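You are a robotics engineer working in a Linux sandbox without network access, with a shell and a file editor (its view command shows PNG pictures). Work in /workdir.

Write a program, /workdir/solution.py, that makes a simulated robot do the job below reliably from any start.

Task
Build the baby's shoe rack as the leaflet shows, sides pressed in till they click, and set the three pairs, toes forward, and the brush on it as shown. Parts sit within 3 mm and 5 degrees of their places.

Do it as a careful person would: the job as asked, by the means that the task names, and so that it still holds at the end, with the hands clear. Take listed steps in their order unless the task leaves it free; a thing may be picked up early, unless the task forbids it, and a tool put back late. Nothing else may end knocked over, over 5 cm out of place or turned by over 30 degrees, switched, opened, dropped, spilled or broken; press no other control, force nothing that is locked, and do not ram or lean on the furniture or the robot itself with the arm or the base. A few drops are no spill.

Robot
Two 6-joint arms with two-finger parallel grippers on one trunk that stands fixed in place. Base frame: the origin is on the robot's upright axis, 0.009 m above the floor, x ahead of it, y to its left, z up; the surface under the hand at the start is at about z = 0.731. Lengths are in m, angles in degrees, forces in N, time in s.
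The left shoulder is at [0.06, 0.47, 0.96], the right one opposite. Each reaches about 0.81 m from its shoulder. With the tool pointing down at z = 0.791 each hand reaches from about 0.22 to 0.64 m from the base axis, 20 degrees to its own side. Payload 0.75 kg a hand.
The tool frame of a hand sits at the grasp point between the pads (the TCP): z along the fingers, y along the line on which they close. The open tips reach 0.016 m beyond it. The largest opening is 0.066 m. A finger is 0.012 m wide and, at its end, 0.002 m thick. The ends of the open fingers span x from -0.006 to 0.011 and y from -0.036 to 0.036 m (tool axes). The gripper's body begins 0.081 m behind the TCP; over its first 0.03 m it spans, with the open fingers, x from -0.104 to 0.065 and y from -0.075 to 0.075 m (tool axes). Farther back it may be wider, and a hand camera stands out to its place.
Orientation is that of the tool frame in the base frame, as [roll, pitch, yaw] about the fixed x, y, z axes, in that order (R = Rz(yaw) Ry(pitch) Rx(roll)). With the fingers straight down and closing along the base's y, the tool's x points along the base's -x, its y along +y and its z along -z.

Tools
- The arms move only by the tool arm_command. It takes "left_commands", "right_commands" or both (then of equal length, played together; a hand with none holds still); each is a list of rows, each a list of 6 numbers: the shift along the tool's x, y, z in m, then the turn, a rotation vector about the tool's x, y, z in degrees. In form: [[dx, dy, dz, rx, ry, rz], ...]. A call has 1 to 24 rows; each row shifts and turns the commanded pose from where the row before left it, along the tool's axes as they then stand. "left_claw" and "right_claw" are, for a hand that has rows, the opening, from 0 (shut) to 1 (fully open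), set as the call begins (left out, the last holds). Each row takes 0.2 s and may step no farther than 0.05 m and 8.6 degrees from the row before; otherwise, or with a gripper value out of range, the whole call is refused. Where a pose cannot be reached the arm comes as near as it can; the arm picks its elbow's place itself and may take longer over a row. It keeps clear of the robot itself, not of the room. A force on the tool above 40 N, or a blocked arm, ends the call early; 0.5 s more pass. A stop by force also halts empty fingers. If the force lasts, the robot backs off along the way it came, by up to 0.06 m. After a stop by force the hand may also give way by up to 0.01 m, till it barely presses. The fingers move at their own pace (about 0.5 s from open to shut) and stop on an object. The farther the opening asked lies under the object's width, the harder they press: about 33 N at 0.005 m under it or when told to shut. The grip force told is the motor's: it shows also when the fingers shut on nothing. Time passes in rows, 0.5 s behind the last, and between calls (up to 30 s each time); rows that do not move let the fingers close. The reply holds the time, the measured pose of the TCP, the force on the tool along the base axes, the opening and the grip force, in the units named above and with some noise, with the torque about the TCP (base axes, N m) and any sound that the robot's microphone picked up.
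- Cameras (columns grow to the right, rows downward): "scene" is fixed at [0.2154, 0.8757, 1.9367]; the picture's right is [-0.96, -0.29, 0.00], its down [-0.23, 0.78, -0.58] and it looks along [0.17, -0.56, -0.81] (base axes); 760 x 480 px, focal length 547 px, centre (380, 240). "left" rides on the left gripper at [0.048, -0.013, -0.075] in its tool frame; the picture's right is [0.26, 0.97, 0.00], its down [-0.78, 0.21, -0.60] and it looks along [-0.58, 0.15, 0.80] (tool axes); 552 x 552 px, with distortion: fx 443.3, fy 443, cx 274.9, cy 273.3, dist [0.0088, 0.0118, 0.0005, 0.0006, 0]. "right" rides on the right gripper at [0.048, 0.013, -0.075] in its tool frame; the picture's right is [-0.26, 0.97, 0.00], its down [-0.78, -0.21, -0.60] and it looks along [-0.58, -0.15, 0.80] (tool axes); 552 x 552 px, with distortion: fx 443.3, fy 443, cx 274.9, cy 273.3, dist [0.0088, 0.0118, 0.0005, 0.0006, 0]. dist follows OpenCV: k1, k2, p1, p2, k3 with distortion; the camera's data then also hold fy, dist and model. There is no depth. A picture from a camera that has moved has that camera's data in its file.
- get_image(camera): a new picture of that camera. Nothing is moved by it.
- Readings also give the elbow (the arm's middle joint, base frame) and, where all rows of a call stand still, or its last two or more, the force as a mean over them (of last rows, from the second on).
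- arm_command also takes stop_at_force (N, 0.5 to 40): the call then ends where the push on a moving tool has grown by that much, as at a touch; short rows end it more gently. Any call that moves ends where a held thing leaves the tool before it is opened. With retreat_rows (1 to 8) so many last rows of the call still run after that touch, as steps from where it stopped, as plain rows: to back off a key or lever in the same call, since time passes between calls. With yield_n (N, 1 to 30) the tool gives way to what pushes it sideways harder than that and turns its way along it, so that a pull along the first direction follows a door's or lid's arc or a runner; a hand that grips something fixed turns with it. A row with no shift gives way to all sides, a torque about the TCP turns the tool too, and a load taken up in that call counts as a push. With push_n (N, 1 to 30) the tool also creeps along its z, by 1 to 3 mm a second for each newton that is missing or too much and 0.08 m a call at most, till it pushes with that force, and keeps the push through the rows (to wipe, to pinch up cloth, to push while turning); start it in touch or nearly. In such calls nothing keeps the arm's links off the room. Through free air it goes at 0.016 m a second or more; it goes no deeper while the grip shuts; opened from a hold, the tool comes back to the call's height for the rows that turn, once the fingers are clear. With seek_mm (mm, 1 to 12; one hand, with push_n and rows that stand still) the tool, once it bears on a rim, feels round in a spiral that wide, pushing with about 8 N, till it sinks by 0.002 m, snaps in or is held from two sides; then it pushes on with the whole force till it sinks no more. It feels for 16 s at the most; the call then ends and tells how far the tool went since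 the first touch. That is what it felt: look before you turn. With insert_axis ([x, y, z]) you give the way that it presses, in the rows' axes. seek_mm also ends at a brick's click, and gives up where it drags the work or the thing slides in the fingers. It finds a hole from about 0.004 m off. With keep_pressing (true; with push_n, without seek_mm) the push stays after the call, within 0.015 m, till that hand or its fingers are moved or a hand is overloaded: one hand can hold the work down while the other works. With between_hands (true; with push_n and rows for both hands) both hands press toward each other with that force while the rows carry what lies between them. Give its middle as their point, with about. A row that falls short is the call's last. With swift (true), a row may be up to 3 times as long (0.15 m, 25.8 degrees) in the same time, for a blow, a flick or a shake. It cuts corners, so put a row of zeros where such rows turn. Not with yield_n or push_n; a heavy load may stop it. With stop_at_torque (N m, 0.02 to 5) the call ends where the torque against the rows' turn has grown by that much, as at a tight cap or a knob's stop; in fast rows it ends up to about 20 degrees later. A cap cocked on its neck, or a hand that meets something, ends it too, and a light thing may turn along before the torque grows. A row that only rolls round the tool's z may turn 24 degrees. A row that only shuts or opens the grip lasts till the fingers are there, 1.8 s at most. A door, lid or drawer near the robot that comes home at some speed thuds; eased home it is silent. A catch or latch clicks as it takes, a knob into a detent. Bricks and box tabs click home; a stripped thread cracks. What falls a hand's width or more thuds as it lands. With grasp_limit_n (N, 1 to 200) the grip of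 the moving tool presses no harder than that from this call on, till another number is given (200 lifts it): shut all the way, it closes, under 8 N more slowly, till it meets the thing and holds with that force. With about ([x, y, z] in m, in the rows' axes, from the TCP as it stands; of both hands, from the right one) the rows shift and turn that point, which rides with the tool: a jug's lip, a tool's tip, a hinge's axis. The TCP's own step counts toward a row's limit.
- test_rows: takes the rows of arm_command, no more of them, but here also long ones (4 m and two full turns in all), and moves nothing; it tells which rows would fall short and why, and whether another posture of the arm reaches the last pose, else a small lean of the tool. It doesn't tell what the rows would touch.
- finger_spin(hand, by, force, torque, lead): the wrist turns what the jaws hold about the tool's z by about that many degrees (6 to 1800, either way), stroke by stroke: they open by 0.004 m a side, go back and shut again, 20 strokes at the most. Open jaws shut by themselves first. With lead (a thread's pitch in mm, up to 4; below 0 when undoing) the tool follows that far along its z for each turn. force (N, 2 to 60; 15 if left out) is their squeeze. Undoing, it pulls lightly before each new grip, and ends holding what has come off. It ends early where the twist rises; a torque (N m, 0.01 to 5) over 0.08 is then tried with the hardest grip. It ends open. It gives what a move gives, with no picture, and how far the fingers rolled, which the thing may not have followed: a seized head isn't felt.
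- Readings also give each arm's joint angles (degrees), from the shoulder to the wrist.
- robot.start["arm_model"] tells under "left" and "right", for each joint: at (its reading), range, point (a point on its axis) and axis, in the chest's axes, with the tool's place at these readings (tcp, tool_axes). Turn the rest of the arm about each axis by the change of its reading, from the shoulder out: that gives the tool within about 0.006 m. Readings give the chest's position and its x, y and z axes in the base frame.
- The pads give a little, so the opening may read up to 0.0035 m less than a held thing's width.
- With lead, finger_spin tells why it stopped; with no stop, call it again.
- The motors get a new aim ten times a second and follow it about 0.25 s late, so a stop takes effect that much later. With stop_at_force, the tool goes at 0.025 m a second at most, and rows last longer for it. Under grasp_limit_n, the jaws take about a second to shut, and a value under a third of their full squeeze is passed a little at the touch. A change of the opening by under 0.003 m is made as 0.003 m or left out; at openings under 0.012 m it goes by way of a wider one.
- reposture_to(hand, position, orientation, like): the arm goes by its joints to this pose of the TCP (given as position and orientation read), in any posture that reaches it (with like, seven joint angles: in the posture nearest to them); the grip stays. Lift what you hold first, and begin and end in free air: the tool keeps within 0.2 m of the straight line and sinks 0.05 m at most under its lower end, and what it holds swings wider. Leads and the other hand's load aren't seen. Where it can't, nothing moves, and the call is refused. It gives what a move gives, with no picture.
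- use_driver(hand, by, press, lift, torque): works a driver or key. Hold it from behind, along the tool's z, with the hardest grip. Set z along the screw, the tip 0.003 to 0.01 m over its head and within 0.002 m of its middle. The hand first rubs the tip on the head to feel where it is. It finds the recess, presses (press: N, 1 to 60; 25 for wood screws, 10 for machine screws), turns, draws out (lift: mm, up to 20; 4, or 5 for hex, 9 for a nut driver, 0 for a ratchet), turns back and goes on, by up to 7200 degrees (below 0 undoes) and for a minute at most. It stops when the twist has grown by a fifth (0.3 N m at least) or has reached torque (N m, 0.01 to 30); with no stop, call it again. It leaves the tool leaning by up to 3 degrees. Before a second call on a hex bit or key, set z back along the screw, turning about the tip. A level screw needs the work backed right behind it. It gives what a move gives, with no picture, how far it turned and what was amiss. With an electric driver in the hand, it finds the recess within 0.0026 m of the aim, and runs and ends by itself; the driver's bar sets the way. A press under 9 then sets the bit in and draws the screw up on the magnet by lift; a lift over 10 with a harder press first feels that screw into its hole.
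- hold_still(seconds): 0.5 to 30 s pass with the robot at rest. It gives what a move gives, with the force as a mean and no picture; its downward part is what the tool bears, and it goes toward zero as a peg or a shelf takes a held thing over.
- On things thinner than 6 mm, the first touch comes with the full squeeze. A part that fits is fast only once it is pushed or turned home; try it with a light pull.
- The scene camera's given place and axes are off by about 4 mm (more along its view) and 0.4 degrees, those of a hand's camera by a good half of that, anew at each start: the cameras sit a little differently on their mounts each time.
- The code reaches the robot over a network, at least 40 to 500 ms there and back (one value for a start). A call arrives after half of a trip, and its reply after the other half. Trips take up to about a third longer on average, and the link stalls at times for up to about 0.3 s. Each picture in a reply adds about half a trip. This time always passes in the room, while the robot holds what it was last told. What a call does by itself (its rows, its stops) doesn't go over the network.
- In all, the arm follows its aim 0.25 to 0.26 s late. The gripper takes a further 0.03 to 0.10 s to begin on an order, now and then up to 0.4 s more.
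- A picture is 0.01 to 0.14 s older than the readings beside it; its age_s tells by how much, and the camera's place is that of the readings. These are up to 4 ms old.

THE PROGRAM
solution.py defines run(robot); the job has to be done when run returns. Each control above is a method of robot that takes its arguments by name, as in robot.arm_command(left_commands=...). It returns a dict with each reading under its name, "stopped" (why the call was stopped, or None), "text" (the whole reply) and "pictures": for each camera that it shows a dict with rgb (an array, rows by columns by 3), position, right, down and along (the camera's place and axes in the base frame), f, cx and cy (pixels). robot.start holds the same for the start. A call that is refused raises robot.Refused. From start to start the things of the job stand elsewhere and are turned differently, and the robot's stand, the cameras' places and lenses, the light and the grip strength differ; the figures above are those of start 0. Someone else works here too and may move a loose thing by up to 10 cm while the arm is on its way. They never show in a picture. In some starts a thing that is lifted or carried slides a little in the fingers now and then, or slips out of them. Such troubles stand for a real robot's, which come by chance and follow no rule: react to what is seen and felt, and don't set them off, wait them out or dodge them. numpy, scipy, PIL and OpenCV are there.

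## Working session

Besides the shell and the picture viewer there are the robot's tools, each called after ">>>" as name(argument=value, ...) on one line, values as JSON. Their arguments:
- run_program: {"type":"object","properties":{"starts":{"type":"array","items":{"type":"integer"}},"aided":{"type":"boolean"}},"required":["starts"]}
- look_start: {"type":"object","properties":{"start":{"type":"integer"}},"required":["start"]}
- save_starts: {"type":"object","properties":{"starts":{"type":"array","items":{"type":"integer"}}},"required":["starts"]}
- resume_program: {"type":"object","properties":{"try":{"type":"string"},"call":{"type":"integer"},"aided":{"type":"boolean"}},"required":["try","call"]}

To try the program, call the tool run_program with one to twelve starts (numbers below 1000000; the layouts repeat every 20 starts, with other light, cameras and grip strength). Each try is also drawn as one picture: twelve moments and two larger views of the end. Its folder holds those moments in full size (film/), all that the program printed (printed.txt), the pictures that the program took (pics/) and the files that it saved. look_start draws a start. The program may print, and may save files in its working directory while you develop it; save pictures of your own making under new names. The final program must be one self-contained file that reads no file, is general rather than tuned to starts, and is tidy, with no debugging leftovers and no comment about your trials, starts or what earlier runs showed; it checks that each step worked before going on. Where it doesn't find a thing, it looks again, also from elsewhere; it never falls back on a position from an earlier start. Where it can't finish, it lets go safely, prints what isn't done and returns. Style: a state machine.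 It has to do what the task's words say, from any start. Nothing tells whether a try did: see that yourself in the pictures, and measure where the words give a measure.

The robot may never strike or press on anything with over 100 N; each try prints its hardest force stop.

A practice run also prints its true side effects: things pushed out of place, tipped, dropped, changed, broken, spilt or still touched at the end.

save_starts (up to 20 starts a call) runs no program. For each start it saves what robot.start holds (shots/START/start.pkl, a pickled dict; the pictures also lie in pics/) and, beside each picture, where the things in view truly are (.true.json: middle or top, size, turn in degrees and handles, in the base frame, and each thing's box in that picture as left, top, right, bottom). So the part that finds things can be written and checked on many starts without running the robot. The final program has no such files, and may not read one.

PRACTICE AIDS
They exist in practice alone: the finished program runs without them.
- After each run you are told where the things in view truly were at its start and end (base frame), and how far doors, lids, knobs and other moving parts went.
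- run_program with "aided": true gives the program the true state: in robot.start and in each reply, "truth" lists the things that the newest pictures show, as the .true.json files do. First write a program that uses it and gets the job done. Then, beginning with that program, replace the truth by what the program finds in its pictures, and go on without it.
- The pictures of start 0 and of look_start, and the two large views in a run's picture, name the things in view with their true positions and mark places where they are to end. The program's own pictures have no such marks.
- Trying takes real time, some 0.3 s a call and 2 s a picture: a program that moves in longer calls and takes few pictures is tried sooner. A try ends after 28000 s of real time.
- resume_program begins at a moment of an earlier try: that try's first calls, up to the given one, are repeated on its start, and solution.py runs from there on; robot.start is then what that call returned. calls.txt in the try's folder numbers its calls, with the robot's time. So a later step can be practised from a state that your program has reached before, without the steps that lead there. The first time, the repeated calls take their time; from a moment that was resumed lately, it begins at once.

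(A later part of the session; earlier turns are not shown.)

```bash
cd /workdir && cat src/50_arm.py src/60_room.py
```

```text
# -------------------------------------------------------------------- arms

JOINT_OFFSET = np.array([1.5, 0.6, 0.6, 3.5, 2.2, 3.5]) * DEG
JOINT_SLACK = np.array([0.02, 0.02, 0.02, 0.05, 0.05, 0.05]) * DEG
FRICTION = np.array([0.24, 0.58, 0.48, 0.16, 0.13, 0.25]) * DEG
SAG = np.array([0.0, 0.147, 0.172, 0.8, 0.6, 4.0]) * DEG
COMPLIANCE = np.array([1.3, 0.22, 0.25, 1.5, 1.2, 4.0]) * DEG
OPEN = 66.0

# Spheres (x, y, z, radius) round the gripper's body and its cameras, in the tool frame.
GRIPPER = np.array([*[(0, y, -95, 18) for y in (-62, -40, -15, 15, 40, 62)], (0, 0, -125, 42),
                    (0, 0, -165, 36), (0, 0, -200, 40), (50, -10, -84, 17), (50, 10, -84, 17),
                    (-78, 0, -112, 33), (-45, 0, -125, 22)], float)
FINGER_SKIN = np.vstack([np.linspace(FINGER_HULL[i], FINGER_HULL[i + 4], 11 if i < 4 else 3, endpoint=False)
                         for i in range(12)])


class Trouble(Exception):
    """A step did not work out."""


class Tool(Frame):
    """Where a hand truly is, given its joint readings and the estimated errors of its arm."""

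    def __init__(self, belief, base, hand):
        self.belief = belief
        self.shoulder = Frame(belief, base, shift(*SHOULDER[hand]), spread(3, 3, 2, 0.3, 0.3, 0.1))
        self.offset, self.slack = belief.add(JOINT_OFFSET), belief.add(JOINT_SLACK)
        self.q = np.zeros(6)

    @property
    def error(self):
        return self.belief.x[self.offset] + self.belief.x[self.slack]

    def frames(self, q):
        return self.shoulder.pose @ links(q + self.error)

    @property
    def pose(self):
        return self.frames(self.q)[6]

    def jacobian(self):
        frames = links(self.q + self.error)
        out = adjoint(inverse(frames[6])) @ self.shoulder.jacobian()
        out[:, self.offset] = out[:, self.slack] = np.kron(np.eye(2), frames[6, :3, :3].T) @ joint_jacobian(frames)
        return out

    def solver(self, leeway=0.0):
        """A function that gives the joint readings for a true pose, or None if out of range."""
        to_shoulder, error = inverse(self.shoulder.pose), self.error
        low, high = JOINT_LOW - 4 * leeway, JOINT_HIGH + leeway

        def solve(pose):
            q = solve_joints(to_shoulder @ pose)
            return q - error if q is not None and ((low < q - error) & (q - error < high)).all() else None
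        return solve


def read_pose(reply, hand):
    pose = shift(*1000 * np.array(reply[hand + "_position"]))
    pose[:3, :3] = Rotation.from_euler("xyz", reply[hand + "_orientation"], degrees=True).as_matrix()
    return pose


def picture_pose(picture):
    pose = shift(*1000 * np.array(picture["position"]))
    pose[:3, :3] = Rotation.from_matrix(np.transpose([picture[k] for k in ("right", "down", "along")])).as_matrix()
    return pose


class Arm:
    """Drives one arm by its joints, making up for their sag and friction."""

    def __init__(self, room, hand):
        self.room, self.hand = room, hand
        self.sign = 1 if hand == "left" else -1
        self.tool = Tool(room.belief, room.base, hand)
        self.fingers = Frame(room.belief, self.tool, np.eye(4), spread(0.15, 0.15, 0.2, 0.3, 0.3, 0.3))
        start = room.robot.start
        self.mount = inverse(read_pose(start, hand)) @ picture_pose(start["pictures"][hand])
        frame = Frame(room.belief, self.tool, self.mount, spread(2.5, 2.5, 3, 0.3, 0.3, 0.3))
        self.camera = Record(name=hand, frame=frame, palette=Palette(), arm=self, shots=0)
        self.camera.view = View(start["pictures"][hand], self.camera)
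        self.rest = np.array([30 * self.sign, -25, 112, 0, 90, 0]) * DEG
        self.held = None
        self.bias, self.way = np.zeros(6), np.zeros(6)
        self.read(start)
        self.target = self.aim = self.tool.q

    def read(self, reply):
        self.note_pose(read_pose(reply, self.hand))
        self.gap = 1000 * reply[self.hand + "_finger_gap"]
        self.force = np.array(reply.get(self.hand + "_mean force", reply[self.hand + "_contact_force"]))

    def note_pose(self, pose):
        q = solve_joints(shift(*-SHOULDER[self.hand]) @ pose)
        if q is not None:
            self.tool.q = q

    def reposture(self, q):
        """Goes to joint angles by the robot's own planner, which leaves the aim exactly known."""
        pose = shift(*SHOULDER[self.hand]) @ links(q)[6]
        like = np.insert(q * [-self.sign, 1, 1, -self.sign, 1, -self.sign], 2, 0) / DEG
        self.room.call("reposture_to", hand=self.hand, position=(pose[:3, 3] / 1000).tolist(), like=like.tolist(),
                       orientation=Rotation.from_matrix(pose[:3, :3]).as_euler("xyz", degrees=True).tolist())
        self.target = self.aim = q

    def send(self, aims, gap):
        """Plays a list of aims, one row each, or several where they lie far apart."""
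        path = [self.aim]
        for aim in aims:
            poses = [links(q)[6] for q in np.linspace(path[-1], aim, 5)]
            steps = np.array([to_twist(inverse(a) @ b) for a, b in zip(poses, poses[1:])])
            count = int(4 * max(norm(steps[:, :3]).max() / 44, norm(steps[:, 3:]).max() / (7.8 * DEG))) + 1
            path += list(np.linspace(path[-1], aim, count + 1)[1:])
        poses = [links(q)[6] for q in path]
        rows = [(to_twist(inverse(a) @ b) / spread(1000, 1000, 1000, 1, 1, 1)).tolist()
                for a, b in zip(poses, poses[1:])]
        claw = {} if gap is None else {self.hand + "_claw": float(np.clip(gap / OPEN, 0, 1))}
        for first in range(0, len(rows), 24):
            reply = self.room.call("arm_command", **{self.hand + "_commands": rows[first:first + 24]}, **claw)
            if reply["stopped"] or "out of reach" in reply["text"]:
                self.target = self.aim = self.tool.q
                self.room.unsynced.add(self)
                raise Trouble(f"the {self.hand} arm was stopped: {reply['stopped'] or 'out of reach'}")
        self.aim = path[-1]

    def follow(self, path, gap=None, push=0.0, pause=1):
        """Takes the joint readings along a path; `push` is a downward force, one or one a point."""
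        aims = []
        for q, force in zip(path, np.broadcast_to(push, len(path))):
            self.way = np.clip(self.way + (q - self.target) / (0.08 * DEG), -1, 1)
            frames = links(q + self.tool.error)
            load = MASS[self.held.shape.name] if self.held else 0.0
            aims.append(q + self.bias + FRICTION * self.way - SAG * gravity_torque(frames, load)
                        - COMPLIANCE * joint_jacobian(frames)[2] * force / 1000)
            self.target = q
        self.send(aims + aims[-1:] * pause, gap)

    def grip(self, gap, pause=3):
        self.send([self.aim] * pause, gap)

    def joints(self, pose):
        q = self.tool.solver(1.5 * DEG)(pose)
        if q is None:
            raise Trouble(f"the {self.hand} arm can't reach")
        return q

    def line(self, goal, step):
        """Joint readings along the straight line from the last target to a pose."""
        start = self.tool.frames(self.target)[6]
        twist = to_twist(inverse(start) @ goal)
        count = int(max(norm(twist[:3]), 150 * norm(twist[3:])) / step) + 1
        return [self.joints(start @ from_twist(twist * share)) for share in np.arange(1, count + 1) / count]

    def glide(self, goal, step=8.0, **options):
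        self.follow(self.line(goal, step), **options)

    def learn(self, rate):
        """In free air: puts a share of what the joints fell short by into the later aims."""
        self.bias = np.clip(self.bias + rate * (self.target - self.tool.q), -1.2 * DEG, 1.2 * DEG)

    def home_in(self, goal, points, tolerance, tries=6):
        """Comes down on a pose until the tool's `points` lie level with their places.

        Each joint makes a run-up from the same side every time, so its friction repeats.
        """
        q = self.joints(goal)
        back = self.joints(shift(z=10) @ goal) - q
        back = np.where(back < 0, -1, 1) * np.maximum(np.abs(back), 0.55 * DEG)
        for attempt in range(tries):
            self.follow([q + share * back for share in (1, 1, 1, 0.65, 0.35, 0.12, 0)], pause=2)
            miss = apply(self.tool.pose, points) - apply(goal, points)
            if norm(miss * [1, 1, 0.4]).max() < tolerance * (1 + 0.2 * attempt):
                break
            self.learn(max(0.45, 1 / (attempt + 1)))
        return miss

    def spheres(self, q):
        """Centres and radii of spheres round the gripper's body and the arm."""
        frames = self.tool.frames(q)
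        shoulder, elbow, wrist = frames[1:4, :3, 3]
        limbs = np.vstack([np.linspace(wrist, elbow, 8)[1:], np.linspace(elbow, shoulder, 6)[1:-1]])
        return np.vstack([apply(frames[6], GRIPPER[:, :3]), limbs]), np.r_[GRIPPER[:, 3], [36] * 6, [55] * 5]


MASS = {"side": 0.12, "slat": 0.04, "rail": 0.08, "shoe": 0.03, "brush": 0.03}


# -------------------------------------------------------------------- room

LYING = spread(1, 1, 0.01, 0.001, 0.001, 1)
PLATFORM = np.array([[-500, -640, 700, 165, 640, 832], [-80, 375, 832, 145, 565, 905],
                     [-80, -565, 832, 145, -375, 905], [-80, -40, 832, 40, 40, 2000]], float)
TABLE_TOP = np.array([[-2000.0, -2000.0, -300.0, 2000.0, 2000.0, 0.0]])
MAP_CELL = 3.0
MAP = np.stack(np.meshgrid(np.arange(130, 880, MAP_CELL), np.arange(-690, 720, MAP_CELL)), -1)


def scatter(shape, cov):
    """The largest standard deviation of any of a shape's corners along any axis."""
    motion = np.vstack([adjoint(shift(*-corner))[:3] for corner in corners(shape.bounds)])
    return np.sqrt(((motion @ cov) * motion).sum(1).max())


def skin(shape):
    """Points along the edges of a shape's solids."""
    return np.vstack([np.linspace(a, b, int(norm(a - b) / 14) + 2) for box in shape.solids
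                      for a, b in itertools.combinations(corners(box), 2) if (a != b).sum() == 1])


class Obstacles:
    """Boxes in the world, given as (boxes, pose) pairs, and distances to them."""

    def __init__(self, bodies):
        frames = np.array([inverse(pose @ shift(*(box[:3] + box[3:]) / 2)) for boxes, pose in bodies for box in boxes])
        self.axes, self.origin = frames[:, :3, :3], frames[:, :3, 3:]
        self.half = np.array([(box[3:] - box[:3]) / 2 for boxes, _ in bodies for box in boxes])[:, :, None]

    def distance(self, points):
        excess = np.abs(self.axes @ points.T + self.origin) - self.half
        return (np.sqrt(np.square(np.maximum(excess, 0)).sum(1)) + np.minimum(excess.max(1), 0)).min(0)


class Part(Frame):
    """A thing on the table; `known` tells whether its pose can be trusted."""

    def __init__(self, belief, shape):
        super().__init__(belief, None, np.eye(4), np.zeros(6))
        self.shape, self.known, self.slot = shape, False, None

    def settle(self, parent, local, sigma):
        self.put(parent, local, sigma)
        self.known = True

    def scatter(self, other=None):
        jacobian = self.relative(other)[1]
        return scatter(self.shape, jacobian @ self.belief.cov @ jacobian.T)


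class Room:
    """The robot and all that is known about the things round it."""

    def __init__(self, robot):
        self.robot, self.belief = robot, Belief()
        self.base = Frame(self.belief, None, shift(z=-740), spread(0, 0, 10, 0, 0, 0))
        self.arms = [Arm(self, hand) for hand in HANDS]
        frame = Frame(self.belief, self.base, picture_pose(robot.start["pictures"]["scene"]),
                      spread(4, 4, 8, 0.4, 0.4, 0.4))
        self.scene = Record(name="scene", frame=frame, palette=Palette(), arm=None, shots=0)
        shapes = [PLINTH, HOLDER, LEAFLET, SIDE, SIDE, *[SLAT] * 6, RAIL, RAIL, *SHOES.values(), BRUSH]
        self.parts = [Part(self.belief, shape) for shape in shapes]
        self.plinth, self.holder, self.leaflet = self.parts[:3]
        self.unsynced, self.clicks = set(), 0
        self.random = np.random.default_rng(0)

    def call(self, control, **arguments):
        reply = getattr(self.robot, control)(**arguments)
        self.clicks += "click" in reply["text"].lower()
        for arm in self.arms:
            arm.read(reply)
        return reply

    def other(self, arm):
        return self.arms[arm is self.arms[0]]

    def obstacles(self, without=()):
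        return Obstacles([(TABLE_TOP, np.eye(4)), (PLATFORM, self.base.pose)]
                         + [(part.shape.solids, part.pose) for part in self.parts
                            if part.known and part not in without])

    def bodies(self, view, without=None):
        to_camera = inverse(view.pose)
        return [(part.shape, to_camera @ part.pose) for part in self.parts if part.known and part is not without]

    def hide_robot(self, view):
        """Blanks what the arms may cover in a view."""
        to_camera = inverse(view.pose)
        for arm in self.arms:
            own = arm is view.camera.arm
            for finger in finger_points(FINGER_HULL, arm.gap):
                view.cover(view.clear, apply(to_camera @ arm.tool.pose, finger), 4 if own else 2)
            if not own:
                centres, radii = arm.spheres(arm.tool.q)
                for centre, radius in zip(apply(to_camera, centres), radii):
                    if centre[2] > radius:
                        view.cover(view.clear, centre + radius * BALL, 1)
        if view.camera is self.scene:
            view.cover(view.clear, apply(to_camera @ self.base.pose, corners(PLATFORM[0])), 1)

    def shoot(self, camera):
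        """Takes a picture; a hand's camera is checked against its fingers."""
        picture = self.robot.get_image(camera=camera.name)["pictures"][camera.name]
        arm = camera.arm
        if arm:
            arm.note_pose(picture_pose(picture) @ inverse(arm.mount))
            self.belief.fade(arm.tool.slack, JOINT_SLACK, 0.5)
        view = View(picture, camera)
        camera.shots, camera.view = camera.shots + 1, view
        if arm and camera.shots <= 8 and arm.gap > 30:
            pose, jacobian = arm.fingers.relative(camera.frame)
            fit = fit_shape(view, FingerShape(arm.gap), pose, jacobian @ self.belief.cov @ jacobian.T, [])
            if fit and fit.share > 0.6:
                self.belief.fuse(jacobian, fit.information, fit.pull)
        view.pose = camera.frame.pose
        self.hide_robot(view)
        return view

    def match(self, view, part, widen=None):
        """Fits a part to a view and takes the result in if it is convincing.

        With `widen`, the part is allowed to have moved by that much.
        """
        pose, jacobian = part.relative(view.camera.frame)
        if not view.shows(apply(pose, corners(part.shape.bounds))):
            return None
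        cov = jacobian @ self.belief.cov @ jacobian.T + (0 if widen is None else np.diag(np.square(widen)))
        fit = fit_shape(view, part.shape, pose, cov, self.bodies(view, part))
        if fit:
            needed = np.interp(scatter(part.shape, cov), [1.5, 4, 12, 30], [6, 14, 26, 45])
            fit.good = fit.share > 0.62 and fit.count * fit.share > needed and fit.surprise < 5
            fit.absent = fit.share < 0.5 and fit.count > 25
            if fit.good:
                if widen is not None:
                    part.blur(widen)
                self.belief.fuse(jacobian, fit.information, fit.pull)
                view.pose = view.camera.frame.pose
                view.learn_colours(fit)
        return fit

    def observe(self, camera):
        """Takes a picture and brings all that it shows up to date."""
        view = self.shoot(camera)
        for part in sorted(self.parts, key=lambda p: (p is not self.plinth, p.known and p.scatter(camera.frame))):
            if part.known and part is not self.leaflet:
                loose = part.parent is None and part is not self.plinth
                fit = self.match(view, part, LYING * [0.3, 0.3, 1, 1, 1, 0.2] if loose else None)
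                if fit and not fit.good and fit.count > 25 and part.parent is None:
                    fit = self.match(view, part, LYING * [5, 5, 1, 1, 1, 2])
                view.fits[part] = fit
        return view

    def sight(self, view, plane):
        """How well a view shows points that no known thing covers; 1 is from 300 mm straight above."""
        mask = view.clear.copy()
        for shape, pose in self.bodies(view):
            for box in shape.solids:
                if apply(view.pose @ pose, corners(box))[:, 2].max() > plane[0, 0, 2] - 8:
                    view.cover(mask, apply(pose, corners(box)), 0)
        points = apply(inverse(view.pose), plane)
        seen = sample(mask, view.pixels(points), cv2.INTER_NEAREST) * (points[..., 2] > 50)
        return seen * (300 * (view.pose[2, 3] - plane[..., 2]) / np.square(points).sum(2)) ** 2

    def paint_map(self, views, paints, height):
        """For each cell of a level plane: how much it looks like the paints, and whether it was seen."""
        total, weights = np.zeros(MAP.shape[:2], np.float32), np.zeros(MAP.shape[:2], np.float32)
        plane = np.dstack([MAP, np.full(MAP.shape[:2], height)])
        for view in views:
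            points = apply(inverse(view.pose), plane)
            weight = self.sight(view, plane)
            total += weight * sample(view.chance(paints), view.pixels(points))
            weights += weight
        return total / np.maximum(weights, 1e-9), np.float32(weights > 0)

    def candidates(self, views, shape, rest, count):
        """Poses at which a shape, resting in the pose `rest` but anywhere, fits the colours best."""
        box = apply(rest, corners(shape.bounds))
        half, middle = np.ptp(box, axis=0)[:2] / 2, box.mean(0)
        shoe = shape.name == "shoe"
        height = 25 if shape is FULL_HOLDER else box[:, 2].max() - (9 if shoe else 3)
        paint, seen = self.paint_map(views, list(set(shape.paints) - {DARK}), height)
        span = MAP_CELL * np.arange(-int(norm(half) / MAP_CELL) - 7, int(norm(half) / MAP_CELL) + 8)
        offsets = np.stack(np.meshgrid(span, span), -1)
        yaws = np.arange(0, 180, 4 if half.max() > 80 else 10) * DEG
        scores = []
        for yaw in yaws:
            excess = np.abs(offsets @ turn(2, yaw)[:2, :2]) - half
            inside = excess.max(2) < (-3 if shoe else 0)
            kernel = 2.0 * inside / inside.sum()
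            for axis in (0, 1):
                rim = (excess[..., axis] > 5) & (excess[..., axis] < 16) & (excess[..., 1 - axis] < 0)
                kernel -= 0.7 * rim / rim.sum()
            scores.append(cv2.filter2D(paint - 0.25 * seen, -1, np.float32(kernel), borderType=cv2.BORDER_CONSTANT))
        best, which = np.max(scores, 0), np.argmax(scores, 0)
        poses = []
        while len(poses) < count and best.max() > 0.55:
            cell = np.unravel_index(best.argmax(), best.shape)
            spot = shift(*MAP[cell]) @ turn(2, yaws[which[cell]])
            best[(np.abs((MAP - MAP[cell]) @ spot[:2, :2]) < half * 0.7 + 6).all(2)] = 0
            poses.append([spot @ turn(2, flip) @ shift(*-middle[:2]) @ rest for flip in (0, np.pi)])
        return poses

    def appraise(self, views, shape, pose, sigma):
        """Fits a supposed part to the views that show it best, and rates the outcome."""
        cov, rating = np.diag(np.square(sigma)), np.zeros(3)
        middle = apply(pose, corners(shape.bounds).mean(0))
        views = [view for view in views if view.shows(apply(inverse(view.pose) @ pose, corners(shape.bounds)))]

        def worth(view):
            pixels = view.pixels(apply(inverse(view.pose) @ pose, skin(shape)))
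            return sample(view.clear, pixels, cv2.INTER_NEAREST).mean() ** 2 / norm(view.pose[:3, 3] - middle)

        for view in sorted(views, key=worth, reverse=True)[:3]:
            fit = fit_shape(view, shape, inverse(view.pose) @ pose, cov, self.bodies(view))
            if fit:
                rating += fit.count * np.array([1, fit.share, fit.quality])
                if fit.share < 0.4 and fit.count > 25:
                    break
                pose = pose @ from_twist(fit.twist)
                cov = np.linalg.solve(np.eye(6) + cov @ fit.information, cov) + np.diag(np.square(0.4 * LYING))
        count = max(rating[0], 1e-6)
        return Record(shape=shape, pose=pose, share=rating[1] / count, quality=rating[2] / count,
                      good=rating[1] > max(0.66 * count, 25), sigma=np.sqrt(np.diag(cov)))

    def discover(self, views, parts, rests=(np.eye(4),), sigma=LYING * [5, 5, 1, 1, 1, 3]):
        """Looks in the views for unknown parts that are all of one kind."""
        shape = parts[0].shape
        variants = [SHOES[shape.paint, curve] for curve in (1, -1)] if shape.name == "shoe" else [shape]
        turns = 2 if shape.name in ("shoe", "plinth", "side", "full holder") else 1
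        finds = [max((self.appraise(views, variant, pose, sigma) for variant in variants for pose in pair[:turns]),
                     key=lambda find: find.quality)
                 for rest in rests for pair in self.candidates(views, shape, rest, 2 * len(parts) + 2)]
        parts = list(parts)
        for find in sorted(finds, key=lambda find: -find.quality):
            core = apply(find.pose, (skin(shape) + corners(shape.bounds).mean(0)) / 2)
            if parts and find.good and self.obstacles().distance(core).min() > 0:
                part = parts.pop()
                part.shape = find.shape
                part.settle(None, find.pose, np.hypot(find.sigma, 1.5 * LYING))


BALL = unit(np.array([point for point in itertools.product((-1, 0, 1), repeat=3) if any(point)], float)) * 1.05
```

```bash
cd /workdir && cat src/70_motion.py src/90_job.py dev/lib.py dev/harness.py dev/run_survey.py
```

```text
# ------------------------------------------------------- moving and looking

def clearance(arm, q, gap, obstacles, load=None):
    """The free room round the fingers and their load, and that round the rest of the arm."""
    points = np.vstack([*finger_points(FINGER_SKIN, gap), *([] if load is None else [load])])
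    centres, radii = arm.spheres(q)
    distance = obstacles.distance(np.vstack([centres, apply(arm.tool.frames(q)[6], points)]))
    return distance[len(radii):].min(), (distance[:len(radii)] - radii).min()


def leeway_of(arm):
    """A function that tells the least free room of an arm in a posture, as things stand now."""
    obstacles, other = arm.room.obstacles([arm.held]), arm.room.other(arm)
    load = apply(arm.held.local, skin(arm.held.shape)) if arm.held else None

    def bulk(which, q):
        centres, radii = which.spheres(q)
        return np.vstack([centres, apply(which.tool.frames(q)[6], [0, 0, -30])]), np.append(radii, 58)

    their_centres, their_radii = bulk(other, other.tool.q)

    def leeway(q):
        centres, radii = bulk(arm, q)
        between = (norm(centres[:, None] - their_centres) - radii[:, None] - their_radii).min()
        return min(*clearance(arm, q, arm.gap if arm.held else OPEN, obstacles, load), between - 15)
    return leeway


def raised(arm, q, level):
    """The posture `q` with the tool lifted to a level, drawn in as far as that needs."""
    pose, solve = arm.tool.frames(q)[6], arm.tool.solver(DEG)
    inward = unit((SHOULDER[arm.hand] - pose[:3, 3]) * [1, 1, 0])
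    for draw in range(0, 121, 15) if pose[2, 3] < level else ():
        lifted = solve(shift(*draw * inward + (level - pose[2, 3]) * UP) @ pose)
        if lifted is not None and np.abs(lifted - q).max() < 80 * DEG:
            return lifted
    return q


def route(arm, goal):
    """The lowest free way, up, over and down, to a posture; None if there is none."""
    leeway, start = leeway_of(arm), arm.target
    ends = [(arm.tool.frames(q)[6, :3, 3], leeway(q)) for q in (start, goal)]

    def free(q):
        spot = arm.tool.frames(q)[6, :3, 3]
        return leeway(q) > min(20, *(room - 2 + 0.15 * norm(spot - end) for end, room in ends))

    for level in (0, 100, 140, 180, 230, 280, 340) if ends[1][1] > 0 else ():
        stops = [start, raised(arm, start, level), raised(arm, goal, level), goal]
        if all(free(q) for a, b in zip(stops, stops[1:])
               for q in np.linspace(a, b, int(norm((b - a) * [600, 600, 400, 200, 250, 140]) / 22) + 2)[1:]):
            return [b for a, b in zip(stops, stops[1:]) if b is not a for _ in range(2)] or [goal]
    return None


def travel(arm, goal):
    path, other = route(arm, goal), arm.room.other(arm)
    if path is None and not other.held and other.target is not other.rest and goal is not arm.rest:
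        travel(other, other.rest)
        path = route(arm, goal)
    if path is None:
        raise Trouble(f"no free way for the {arm.hand} arm")
    arm.follow(path, None if arm.held else OPEN)


def vantages(arm, targets, distances, count, lowest=35):
    """Yields free postures that aim the hand's camera at one of the targets, with what it would see.

    While one is being looked at, the arm is supposed to be in it.
    """
    random, solve, leeway = arm.room.random, arm.tool.solver(), leeway_of(arm)
    to_tool, postures = inverse(arm.camera.frame.local), []
    for _ in range(60 * count):
        azimuth, roll = random.uniform(-np.pi, np.pi, 2)
        q = solve(shift(*targets[random.integers(len(targets))]) @ turn(2, azimuth)
                  @ turn(1, random.uniform(90 + lowest, 175) * DEG) @ turn(2, roll)
                  @ shift(z=-random.uniform(*distances)) @ turn(0, random.uniform(-20, 4) * DEG) @ to_tool)
        if q is not None and abs(q[3]) < 100 * DEG and q[4] > 18 * DEG and -95 * DEG < q[0] * arm.sign < 40 * DEG:
            postures.append(q)
            if len(postures) == 2 * count:
                break
    now, view = arm.tool.q, copy.copy(arm.camera.view)
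    try:
        for q in itertools.islice((q for q in postures if leeway(q) > 30), count):
            arm.tool.q = q
            view.follow_camera()
            arm.room.hide_robot(view)
            yield q, view
    finally:
        arm.tool.q = now


def foresee(room, view, parts):
    """The belief as it would be after these parts were found in a view."""
    belief = copy.deepcopy(room.belief)
    for part in parts:
        pose, jacobian = part.relative(view.camera.frame)
        if view.shows(apply(pose, corners(part.shape.bounds))):
            edges = expected_edges(view, part.shape, pose, room.bodies(view, part))
            if plainness(edges).sum() > 18:
                information = edges.motion.T * plainness(edges) @ edges.motion / (0.4 + 0.01 * len(edges.pixel))
                belief.fuse(jacobian, softening(information) @ information, np.zeros(6))
    return belief


def look_from_best(options):
    """Takes a picture from the best of (score, arm, posture)."""
    if not options:
        raise Trouble("no place to look from")
    _, arm, q = max(options, key=lambda option: option[0] - 0.03 * norm(option[2] - option[1].target))
    travel(arm, q)
    return arm.room.observe(arm.camera)


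def calibrate(arm):
    """Looks at the plinth from many sides, which tells the errors of the arm and its camera."""
    room, views = arm.room, []
    for _ in range(14):
        reach = 0 if len(views) < 2 else 70
        targets = apply(room.plinth.pose, corners([-reach, -reach, 16, reach, reach, 16]))
        options = []
        for q, view in vantages(arm, targets, (340, 430) if len(views) < 2 else (270, 380), 25, 50):
            if arm.tool.pose[2, 3] > 170:
                pose, jacobian = room.plinth.relative(arm.camera.frame)
                seen = plainness(expected_edges(view, PLINTH, pose, [])).sum()
                news = np.linalg.slogdet(jacobian @ room.belief.cov @ jacobian.T + np.diag(np.square(2 * MODEL_ERROR)))
                options.append((min(seen, 100) / 8 + (news[1] if views else 0), arm, q))
        view = look_from_best(options)
        if view.fits[room.plinth] and view.fits[room.plinth].good:
            views.append(view)
        if len(views) == 7:
            return views
    raise Trouble(f"the {arm.hand} camera doesn't find the plinth")


def sweep(room, views, wanted, most, level=15):
    """Adds views until the wanted cells of the map have been seen well enough."""
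    plane = np.dstack([MAP, np.full(MAP.shape[:2], level)])[::5, ::5]
    lack = np.maximum(0.5 * wanted[::5, ::5] - sum(room.sight(view, plane) for view in views), 0)
    for _ in range(most):
        if not (lack > 0.2).any():
            break
        options = [(np.minimum(room.sight(view, plane), lack).sum() / 20, arm, q) for arm in room.arms if not arm.held
                   for q, view in vantages(arm, plane[lack > 0.2], (290, 420), 25, 50) if arm.tool.pose[2, 3] > 170]
        if not options or max(option[0] for option in options) < 0.25:
            break
        views.append(look_from_best(options))
        lack = np.maximum(lack - room.sight(views[-1], plane), 0)
    return views


def inspect(room, part, tolerance, reference=None, arms=None, most=4):
    """Looks at a part until its pose is known well enough; False if it isn't seen where it should be."""
    size = norm(np.ptp(corners(part.shape.bounds), axis=0))
    targets = apply(part.pose, (skin(part.shape) + 2 * corners(part.shape.bounds).mean(0)) / 3)
    seen = misses = 0
    for _ in range(most):
        jacobian, options = part.relative(reference)[1], []
        for arm in arms or [arm for arm in room.arms if not arm.held]:
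            for q, view in vantages(arm, targets, (130 + size / 5, 260 + size / 3), 14, 25):
                belief = foresee(room, view, {part: 0, room.plinth: 0})
                options.append((-np.log(max(scatter(part.shape, jacobian @ belief.cov @ jacobian.T), 0.7 * tolerance)),
                                arm, q))
        fit = look_from_best(options).fits[part]
        seen, misses = seen + bool(fit and fit.good), misses + bool(fit and fit.absent)
        if misses > seen + 1 or seen > misses and part.scatter(reference) < tolerance:
            break
    return seen > misses


# --------------------------------------------------------------------- job

class Job:
    def __init__(self, robot):
        self.room = Room(robot)

    def start(self):
        room = self.room
        for arm in room.arms:
            arm.reposture(arm.rest)
        self.views = [room.shoot(room.scene)]
        room.discover(self.views, [room.plinth], sigma=LYING * [8, 8, 1500, 1, 1, 3])
        print(room.plinth.known, room.plinth.pose[:3, 3].round())
        pose = room.plinth.pose
        room.plinth.settle(None, shift(*pose[:2, 3]) @ turn(2, heading(pose)), LYING * [15, 15, 1, 1, 1, 3])
        room.match(self.views[0], room.plinth)
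        for arm in room.arms:
            self.views += calibrate(arm)[3:]
        return "survey"

    def survey(self):
        room = self.room
        wanted = (MAP[..., 0] > 190) & (MAP[..., 0] < 760) & (np.abs(MAP[..., 1] - 20) < 560)
        sweep(room, self.views, wanted, 14)
        return "end"

    def end(self):
        return None


def run(robot):
    job, state = Job(robot), "start"
    while state:
        state = getattr(job, state)()
import glob,pickle,time,sys
for f in sorted(glob.glob('/workdir/src/*.py'))+['/workdir/dev/harness.py']: exec(compile(open(f).read(),f,'exec'))
np.set_printoptions(suppress=True,linewidth=170,precision=3)
def fmt(x): return np.r_[x[:3],np.degrees(x[3:])].round(2)
def campose(p):
    M=shift(*np.array(p['position'])*1000);M[:3,:3]=Rotation.from_matrix(np.array([p['right'],p['down'],p['along']]).T).as_matrix();return M
def toolpose(r,h):
    M=shift(*np.array(r[h+'_position'])*1000);M[:3,:3]=Rotation.from_euler('xyz',r[h+'_orientation'],degrees=True).as_matrix();return M
def drawfit(im,f,sc=1):
    for p,h in zip(f.edges.pixel,f.hit): cv2.circle(im,(int((p[0]+.5)*sc),int((p[1]+.5)*sc)),1,(255,0,0) if h else (0,0,255),-1)
def tile(ims,cols,out='/tmp/a.png',sc=1):
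    H=max(i.shape[0] for i in ims);W=max(i.shape[1] for i in ims)
    ims=[np.pad(i,((0,H-i.shape[0]),(0,W-i.shape[1]),(0,0))) for i in ims]
    while len(ims)%cols: ims.append(np.zeros_like(ims[0]))
    cv2.imwrite(out,cv2.resize(np.vstack([np.hstack(ims[i:i+cols]) for i in range(0,len(ims),cols)]),None,fx=sc,fy=sc,interpolation=cv2.INTER_AREA))
class Replay:
    class Refused(Exception): pass
    def __init__(s,run):
        import json
        s.d=f'/workdir/runs/{run}';s.L=pickle.load(open(s.d+'/log.pkl','rb'));s.i=0;fs=sorted(glob.glob(s.d+'/pics/*.png'),key=lambda f:int(f.split('/')[-1].split('_')[0]))[3:];s.f={}
        for i,(n,k,r) in enumerate(s.L):
            if r['pictures']: s.f[i]=fs.pop(0)
        s.start=pickle.load(open(s.d+'/start.pkl' if os.path.exists(s.d+'/start.pkl') else f'/workdir/shots/{run.split("start")[1]}/start.pkl','rb'))
    def __getattr__(s,name):
        def call(**k):
            n,kk,r=s.L[s.i];assert n==name,(s.i,n,name)
            r={**r,'pictures':{c:{**p,'rgb':cv2.imread(s.f[s.i])[:,:,::-1]} for c,p in r['pictures'].items()}}
            s.i+=1;return r
        return call


# ---- development harness
import pickle, time, traceback, os
np.set_printoptions(suppress=True, linewidth=200, precision=2)
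def fmt(x): return np.r_[x[:3], np.degrees(x[3:])].round(2)
class Recorder:
    def __init__(s, robot):
        s.robot, s.start, s.Refused, s.log, s.lines, s.t = robot, robot.start, robot.Refused, [], [], 0
    def __getattr__(s, name):
        def call(**k):
            r = getattr(s.robot, name)(**k); s.t = r.get('t', s.t)
            s.log.append((name, k, {**r, 'pictures': {c: {a: b for a, b in p.items() if a != 'rgb'} for c, p in r['pictures'].items()}}))
            extra = {a: b for a, b in r.items() if not a.startswith(('left_', 'right_', 'chest', 'left joints', 'right joints')) and a not in ('t', 'text', 'pictures', 'truth') and b}
            if extra: note('EXTRA', extra)
            return r
        return call
REC = [None]
def note(*a):
    r = REC[0]
    if r: r.lines.append(f'[{len(r.log)} {r.t:.0f}] ' + ' '.join(f'{x:.2f}' if isinstance(x, float) else str(x).replace('\n', '') for x in a))
    else: print(*a)
def wrap(cls, name, after):
    f = getattr(cls, name)
    def g(*a, **k):
        r = f(*a, **k); after(r, *a, **k); return r
    setattr(cls, name, g)
def _obs(view, room, camera, *a, **k):
    im = np.uint8(view.rgb[:, :, ::-1] * (0.75 + 0.25 * view.clear[..., None])).copy(); s = ''
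    for p, f in view.fits.items():
        if f:
            if f.count > 5: s += f' {p.shape.name[:2]}{room.parts.index(p)}{"" if f.good else "!"}:{f.share:.2f}/{f.count:.0f}/{f.surprise:.1f}'
            for q, h in zip(f.edges.pixel, f.hit): cv2.circle(im, (int(q[0] + .5), int(q[1] + .5)), 1, (255, 0, 0) if h else (0, 0, 255), -1)
    note('  view', camera.name[0], s)
    if REC[0]: cv2.imwrite(f'v{len(REC[0].log):04d}.jpg', im, [1, 88])
wrap(Room, 'observe', _obs)
View.__getstate__ = lambda s: {**s.__dict__, 'rgb': np.uint8(s.rgb), 'chances': None, 'fits': {}} if PICKLING else s.__dict__
View.__setstate__ = lambda s, d: s.__dict__.update({**d, 'rgb': np.asarray(d['rgb'], np.float32)})
PICKLING = False
class Pick(pickle.Pickler):
    def persistent_id(s, o):
        if isinstance(o, Recorder): return 'robot'
        if isinstance(o, ShoeShape): return f'SHOES[{o.paint},{o.curve}]'
        if isinstance(o, BoxShape): return [k for k, v in globals().items() if v is o][0]
        if isinstance(o, type) and globals().get(o.__name__) is o and o.__name__ != 'Rotation': return o.__name__
def save_job(job, name):
    global PICKLING
    PICKLING = True
    with open(name, 'wb') as f: Pick(f).dump(job)
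    PICKLING = False
def load_job(name, robot):
    class U(pickle.Unpickler):
        def persistent_load(s, k): return robot if k == 'robot' else eval(k)
    return U(open(name, 'rb')).load()
def run(robot):
    rec = REC[0] = Recorder(robot)
    try:
        job, state = Job(rec), "start"
        while state:
            state = getattr(job, state)(); note(state, time.process_time())
        save_job(job, 'job.pkl'); print(os.path.exists('/workdir/dev/lib.py'), os.getcwd())
    except Exception: print(traceback.format_exc()[-600:])
    finally:
        pickle.dump(rec.log, open('log.pkl', 'wb')); open('notes.txt', 'w').write('\n'.join(rec.lines) + '\n')
```

View /workdir/start0/pics/000_scene.png

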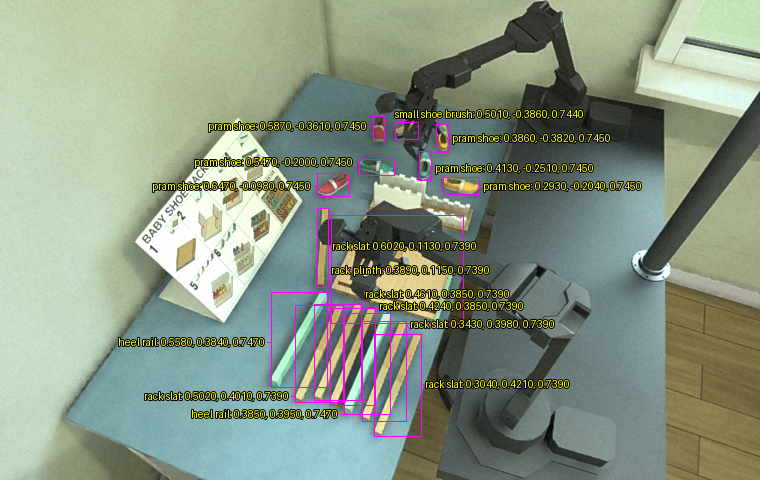

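```bash
cd /workdir && ls runs runs/008_start0 && cat runs/008_start0/notes.txt | head -40; cat shots/0/pics/000_scene.true.json | head -c 2500; cat dev/lay.py
```

```text
runs:
002_start1
003_start0
004_start0
005_start12
005_start14
005_start27
005_start7
006_start12
006_start2
006_start7
007_start0
007_start3
008_start0

runs/008_start0:
calls.txt
film
film.png
log.pkl
notes.txt
pics
printed.txt
solution.py
v0005.jpg
v0007.jpg
v0009.jpg
v0011.jpg
v0013.jpg
v0015.jpg
v0017.jpg
v0019.jpg
v0021.jpg
v0023.jpg
v0025.jpg
v0027.jpg
v0029.jpg
v0031.jpg
[4 9] EXTRA {"left joints allow a turn about the tool's z of": [180.0, -170.0]}
[5 9]   view l  pl0!:0.05/126/2.7
[6 12] EXTRA {"left joints allow a turn about the tool's z of": [170.0, -170.0]}
[7 12]   view l  pl0!:0.00/130/0.3
[8 15] EXTRA {"left joints allow a turn about the tool's z of": [170.0, -170.0]}
[9 15]   view l  pl0!:0.00/157/0.4
[10 17] EXTRA {"left joints allow a turn about the tool's z of": [180.0, -160.0]}
[11 17]   view l  pl0!:0.00/114/0.5
[12 19] EXTRA {"left joints allow a turn about the tool's z of": [160.0, -180.0]}
[13 19]   view l  pl0!:0.03/118/2.4
[14 22] EXTRA {"left joints allow a turn about the tool's z of": [180.0, -160.0]}
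[15 22]   view l  pl0!:0.04/138/3.7
[16 24] EXTRA {"left joints allow a turn about the tool's z of": [170.0, -170.0]}
[17 24]   view l  pl0!:0.00/125/0.4
[18 26] EXTRA {"left joints allow a turn about the tool's z of": [190.0, -150.0]}
[19 26]   view l  pl0!:0.00/149/0.8
[20 29] EXTRA {"left joints allow a turn about the tool's z of": [190.0, -150.0]}
[21 29]   view l  pl0!:0.11/158/1.8
[22 31] EXTRA {"left joints allow a turn about the tool's z of": [190.0, -150.0]}
[23 31]   view l  pl0!:0.05/129/1.9
[24 33] EXTRA {"left joints allow a turn about the tool's z of": [170.0, -170.0]}
[25 33]   view l  pl0!:0.03/118/2.7
[26 36] EXTRA {"left joints allow a turn about the tool's z of": [170.0, -170.0]}
[27 36]   view l  pl0!:0.00/158/0.3
[28 38] EXTRA {"left joints allow a turn about the tool's z of": [180.0, -160.0]}
[29 38]   view l  pl0!:0.00/142/0.5
[30 40] EXTRA {"left joints allow a turn about the tool's z of": [170.0, -170.0]}
[31 40]   view l  pl0!:0.00/153/0.2
{"time_s": 0.0, "things": [{"name": "rack plinth", "centre": [0.389, 0.115, 0.739], "size": [0.25, 0.28, 0.016], "yaw": -92.0, "tilt": 0, "foot_top_z": [0.731, 0.747], "box": [331, 215, 463, 323]}, {"name": "rack slat", "centre": [0.304, 0.421, 0.739], "size": [0.25, 0.016, 0.016], "yaw": -96.0, "tilt": 0, "foot_top_z": [0.731, 0.747], "box": [374, 334, 421, 436]}, {"name": "rack slat", "centre": [0.343, 0.398, 0.739], "size": [0.25, 0.016, 0.016], "yaw": -94.0, "tilt": 0, "foot_top_z": [0.731, 0.747], "box": [362, 321, 406, 421]}, {"name": "rack slat", "centre": [0.424, 0.385, 0.739], "size": [0.25, 0.016, 0.016], "yaw": -93.0, "tilt": 0, "foot_top_z": [0.731, 0.747], "box": [330, 308, 375, 405]}, {"name": "heel rail", "centre": [0.385, 0.395, 0.747], "size": [0.25, 0.016, 0.032], "yaw": -94.0, "tilt": 0, "foot_top_z":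 [0.731, 0.763], "box": [344, 313, 390, 414]}, {"name": "rack slat", "centre": [0.461, 0.385, 0.739], "size": [0.25, 0.016, 0.016], "yaw": -93.0, "tilt": 0, "foot_top_z": [0.731, 0.747], "box": [314, 304, 361, 400]}, {"name": "rack slat", "centre": [0.502, 0.401, 0.739], "size": [0.25, 0.016, 0.016], "yaw": -93.0, "tilt": 0, "foot_top_z": [0.731, 0.747], "box": [295, 305, 343, 402]}, {"name": "rack slat", "centre": [0.602, 0.113, 0.739], "size": [0.25, 0.016, 0.016], "yaw": 107.0, "tilt": 0, "foot_top_z": [0.731, 0.747], "box": [317, 208, 328, 287]}, {"name": "heel rail", "centre": [0.558, 0.384, 0.747], "size": [0.25, 0.016, 0.032], "yaw": -96.0, "tilt": 0, "foot_top_z": [0.731, 0.763], "box": [271, 292, 327, 387]}, {"name": "pram shoe", "centre": [0.587, -0.361, 0.745], "size": [0.038, 0.105, 0.027], "yaw": 11.0, "tilt": 0, "foot_top_z": [0.731, 0.758], "box": [373, 116, 384, 141]}, {"name": "pram shoe", "centre": [0.647, -0.098, 0.745], "size": [0.038, 0.105, 0.027], "yaw": -31.0, "tilt": 0, "foot_top_z": [0.731, 0.758], "box": [317, 173, 349, 196]}, {"name": "pram shoe", "centre": [0.293, -0.204, 0.745], "size": [0.038, 0.105, 0.027], "yaw": 88.0, "tilt": 0, "foot_top_z": [0.731, 0.758], "box": [443, 177, 479, 194]}, {"name": "pram shoe", "centre": [0.386, -0.382, 0.745], "size": [0.038, 0.105, 0.027], "yaw": -161.0, "tilt": 0, "foot_top_z": [0.731, 0.758], "box": [436, 124, 448, 152]}, {"name": "pram shoe", "centre": [0.413, -0.251, 0.745], "size": [0.038, 0.105, 0.027], "yaw": -174.0, "tilt": 0, "foot_top_z": [0.731, 0.758], "box": [419, 151, 431, 180]}, {"name": "pram shoe", "centre": [0.547, -0.2, 0.745], "size": [0.038, 0.105, 0.027import json,numpy as np,cv2
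tiles=[]
for s in range(20):
    T={}
    for c in ['scene','left','right']:
        for t in json.load(open(f'shots/{s}/pics/000_{c}.true.json'))['things']:
            T[(t['name'],tuple(t['centre']))]=t
    im=np.full((260,400,3),255,np.uint8)
    f=lambda x,y:(int(215-y*300),int(260-(x-0.1)*300))
    cnt={}
    for t in T.values():
        cnt[t['name']]=cnt.get(t['name'],0)+1
        c=np.array(t['centre'][:2]);a=np.radians(t['yaw']);R=np.array([[np.cos(a),-np.sin(a)],[np.sin(a),np.cos(a)]])
        P=[c+R@(np.array(t['size'][:2])*k/2) for k in np.array([[1,1],[1,-1],[-1,-1],[-1,1]])]
        col={'heel rail':(0,160,0),'pram shoe':(0,0,255),'small shoe brush':(255,0,0)}.get(t['name'],(0,0,0))
        cv2.polylines(im,[np.array([f(*p) for p in P])],True,col,1)
        if t['name']=='rack plinth': print(s,t['centre'],t['yaw'],t['size'],end=' ')
        if t['tilt']!=0: print('TILT',t)
    print(cnt, set((t['name'],tuple(t['size'])) for t in T.values() if 'shoe' in t['name']))
    cv2.putText(im,str(s),(5,20),0,.7,(0,0,0),2);cv2.rectangle(im,(0,0),(399,259),(128,128,128))
    tiles.append(im)
cv2.imwrite('pics/lay.png',np.vstack([np.hstack(tiles[4*k:4*k+4]) for k in range(5)]))
```

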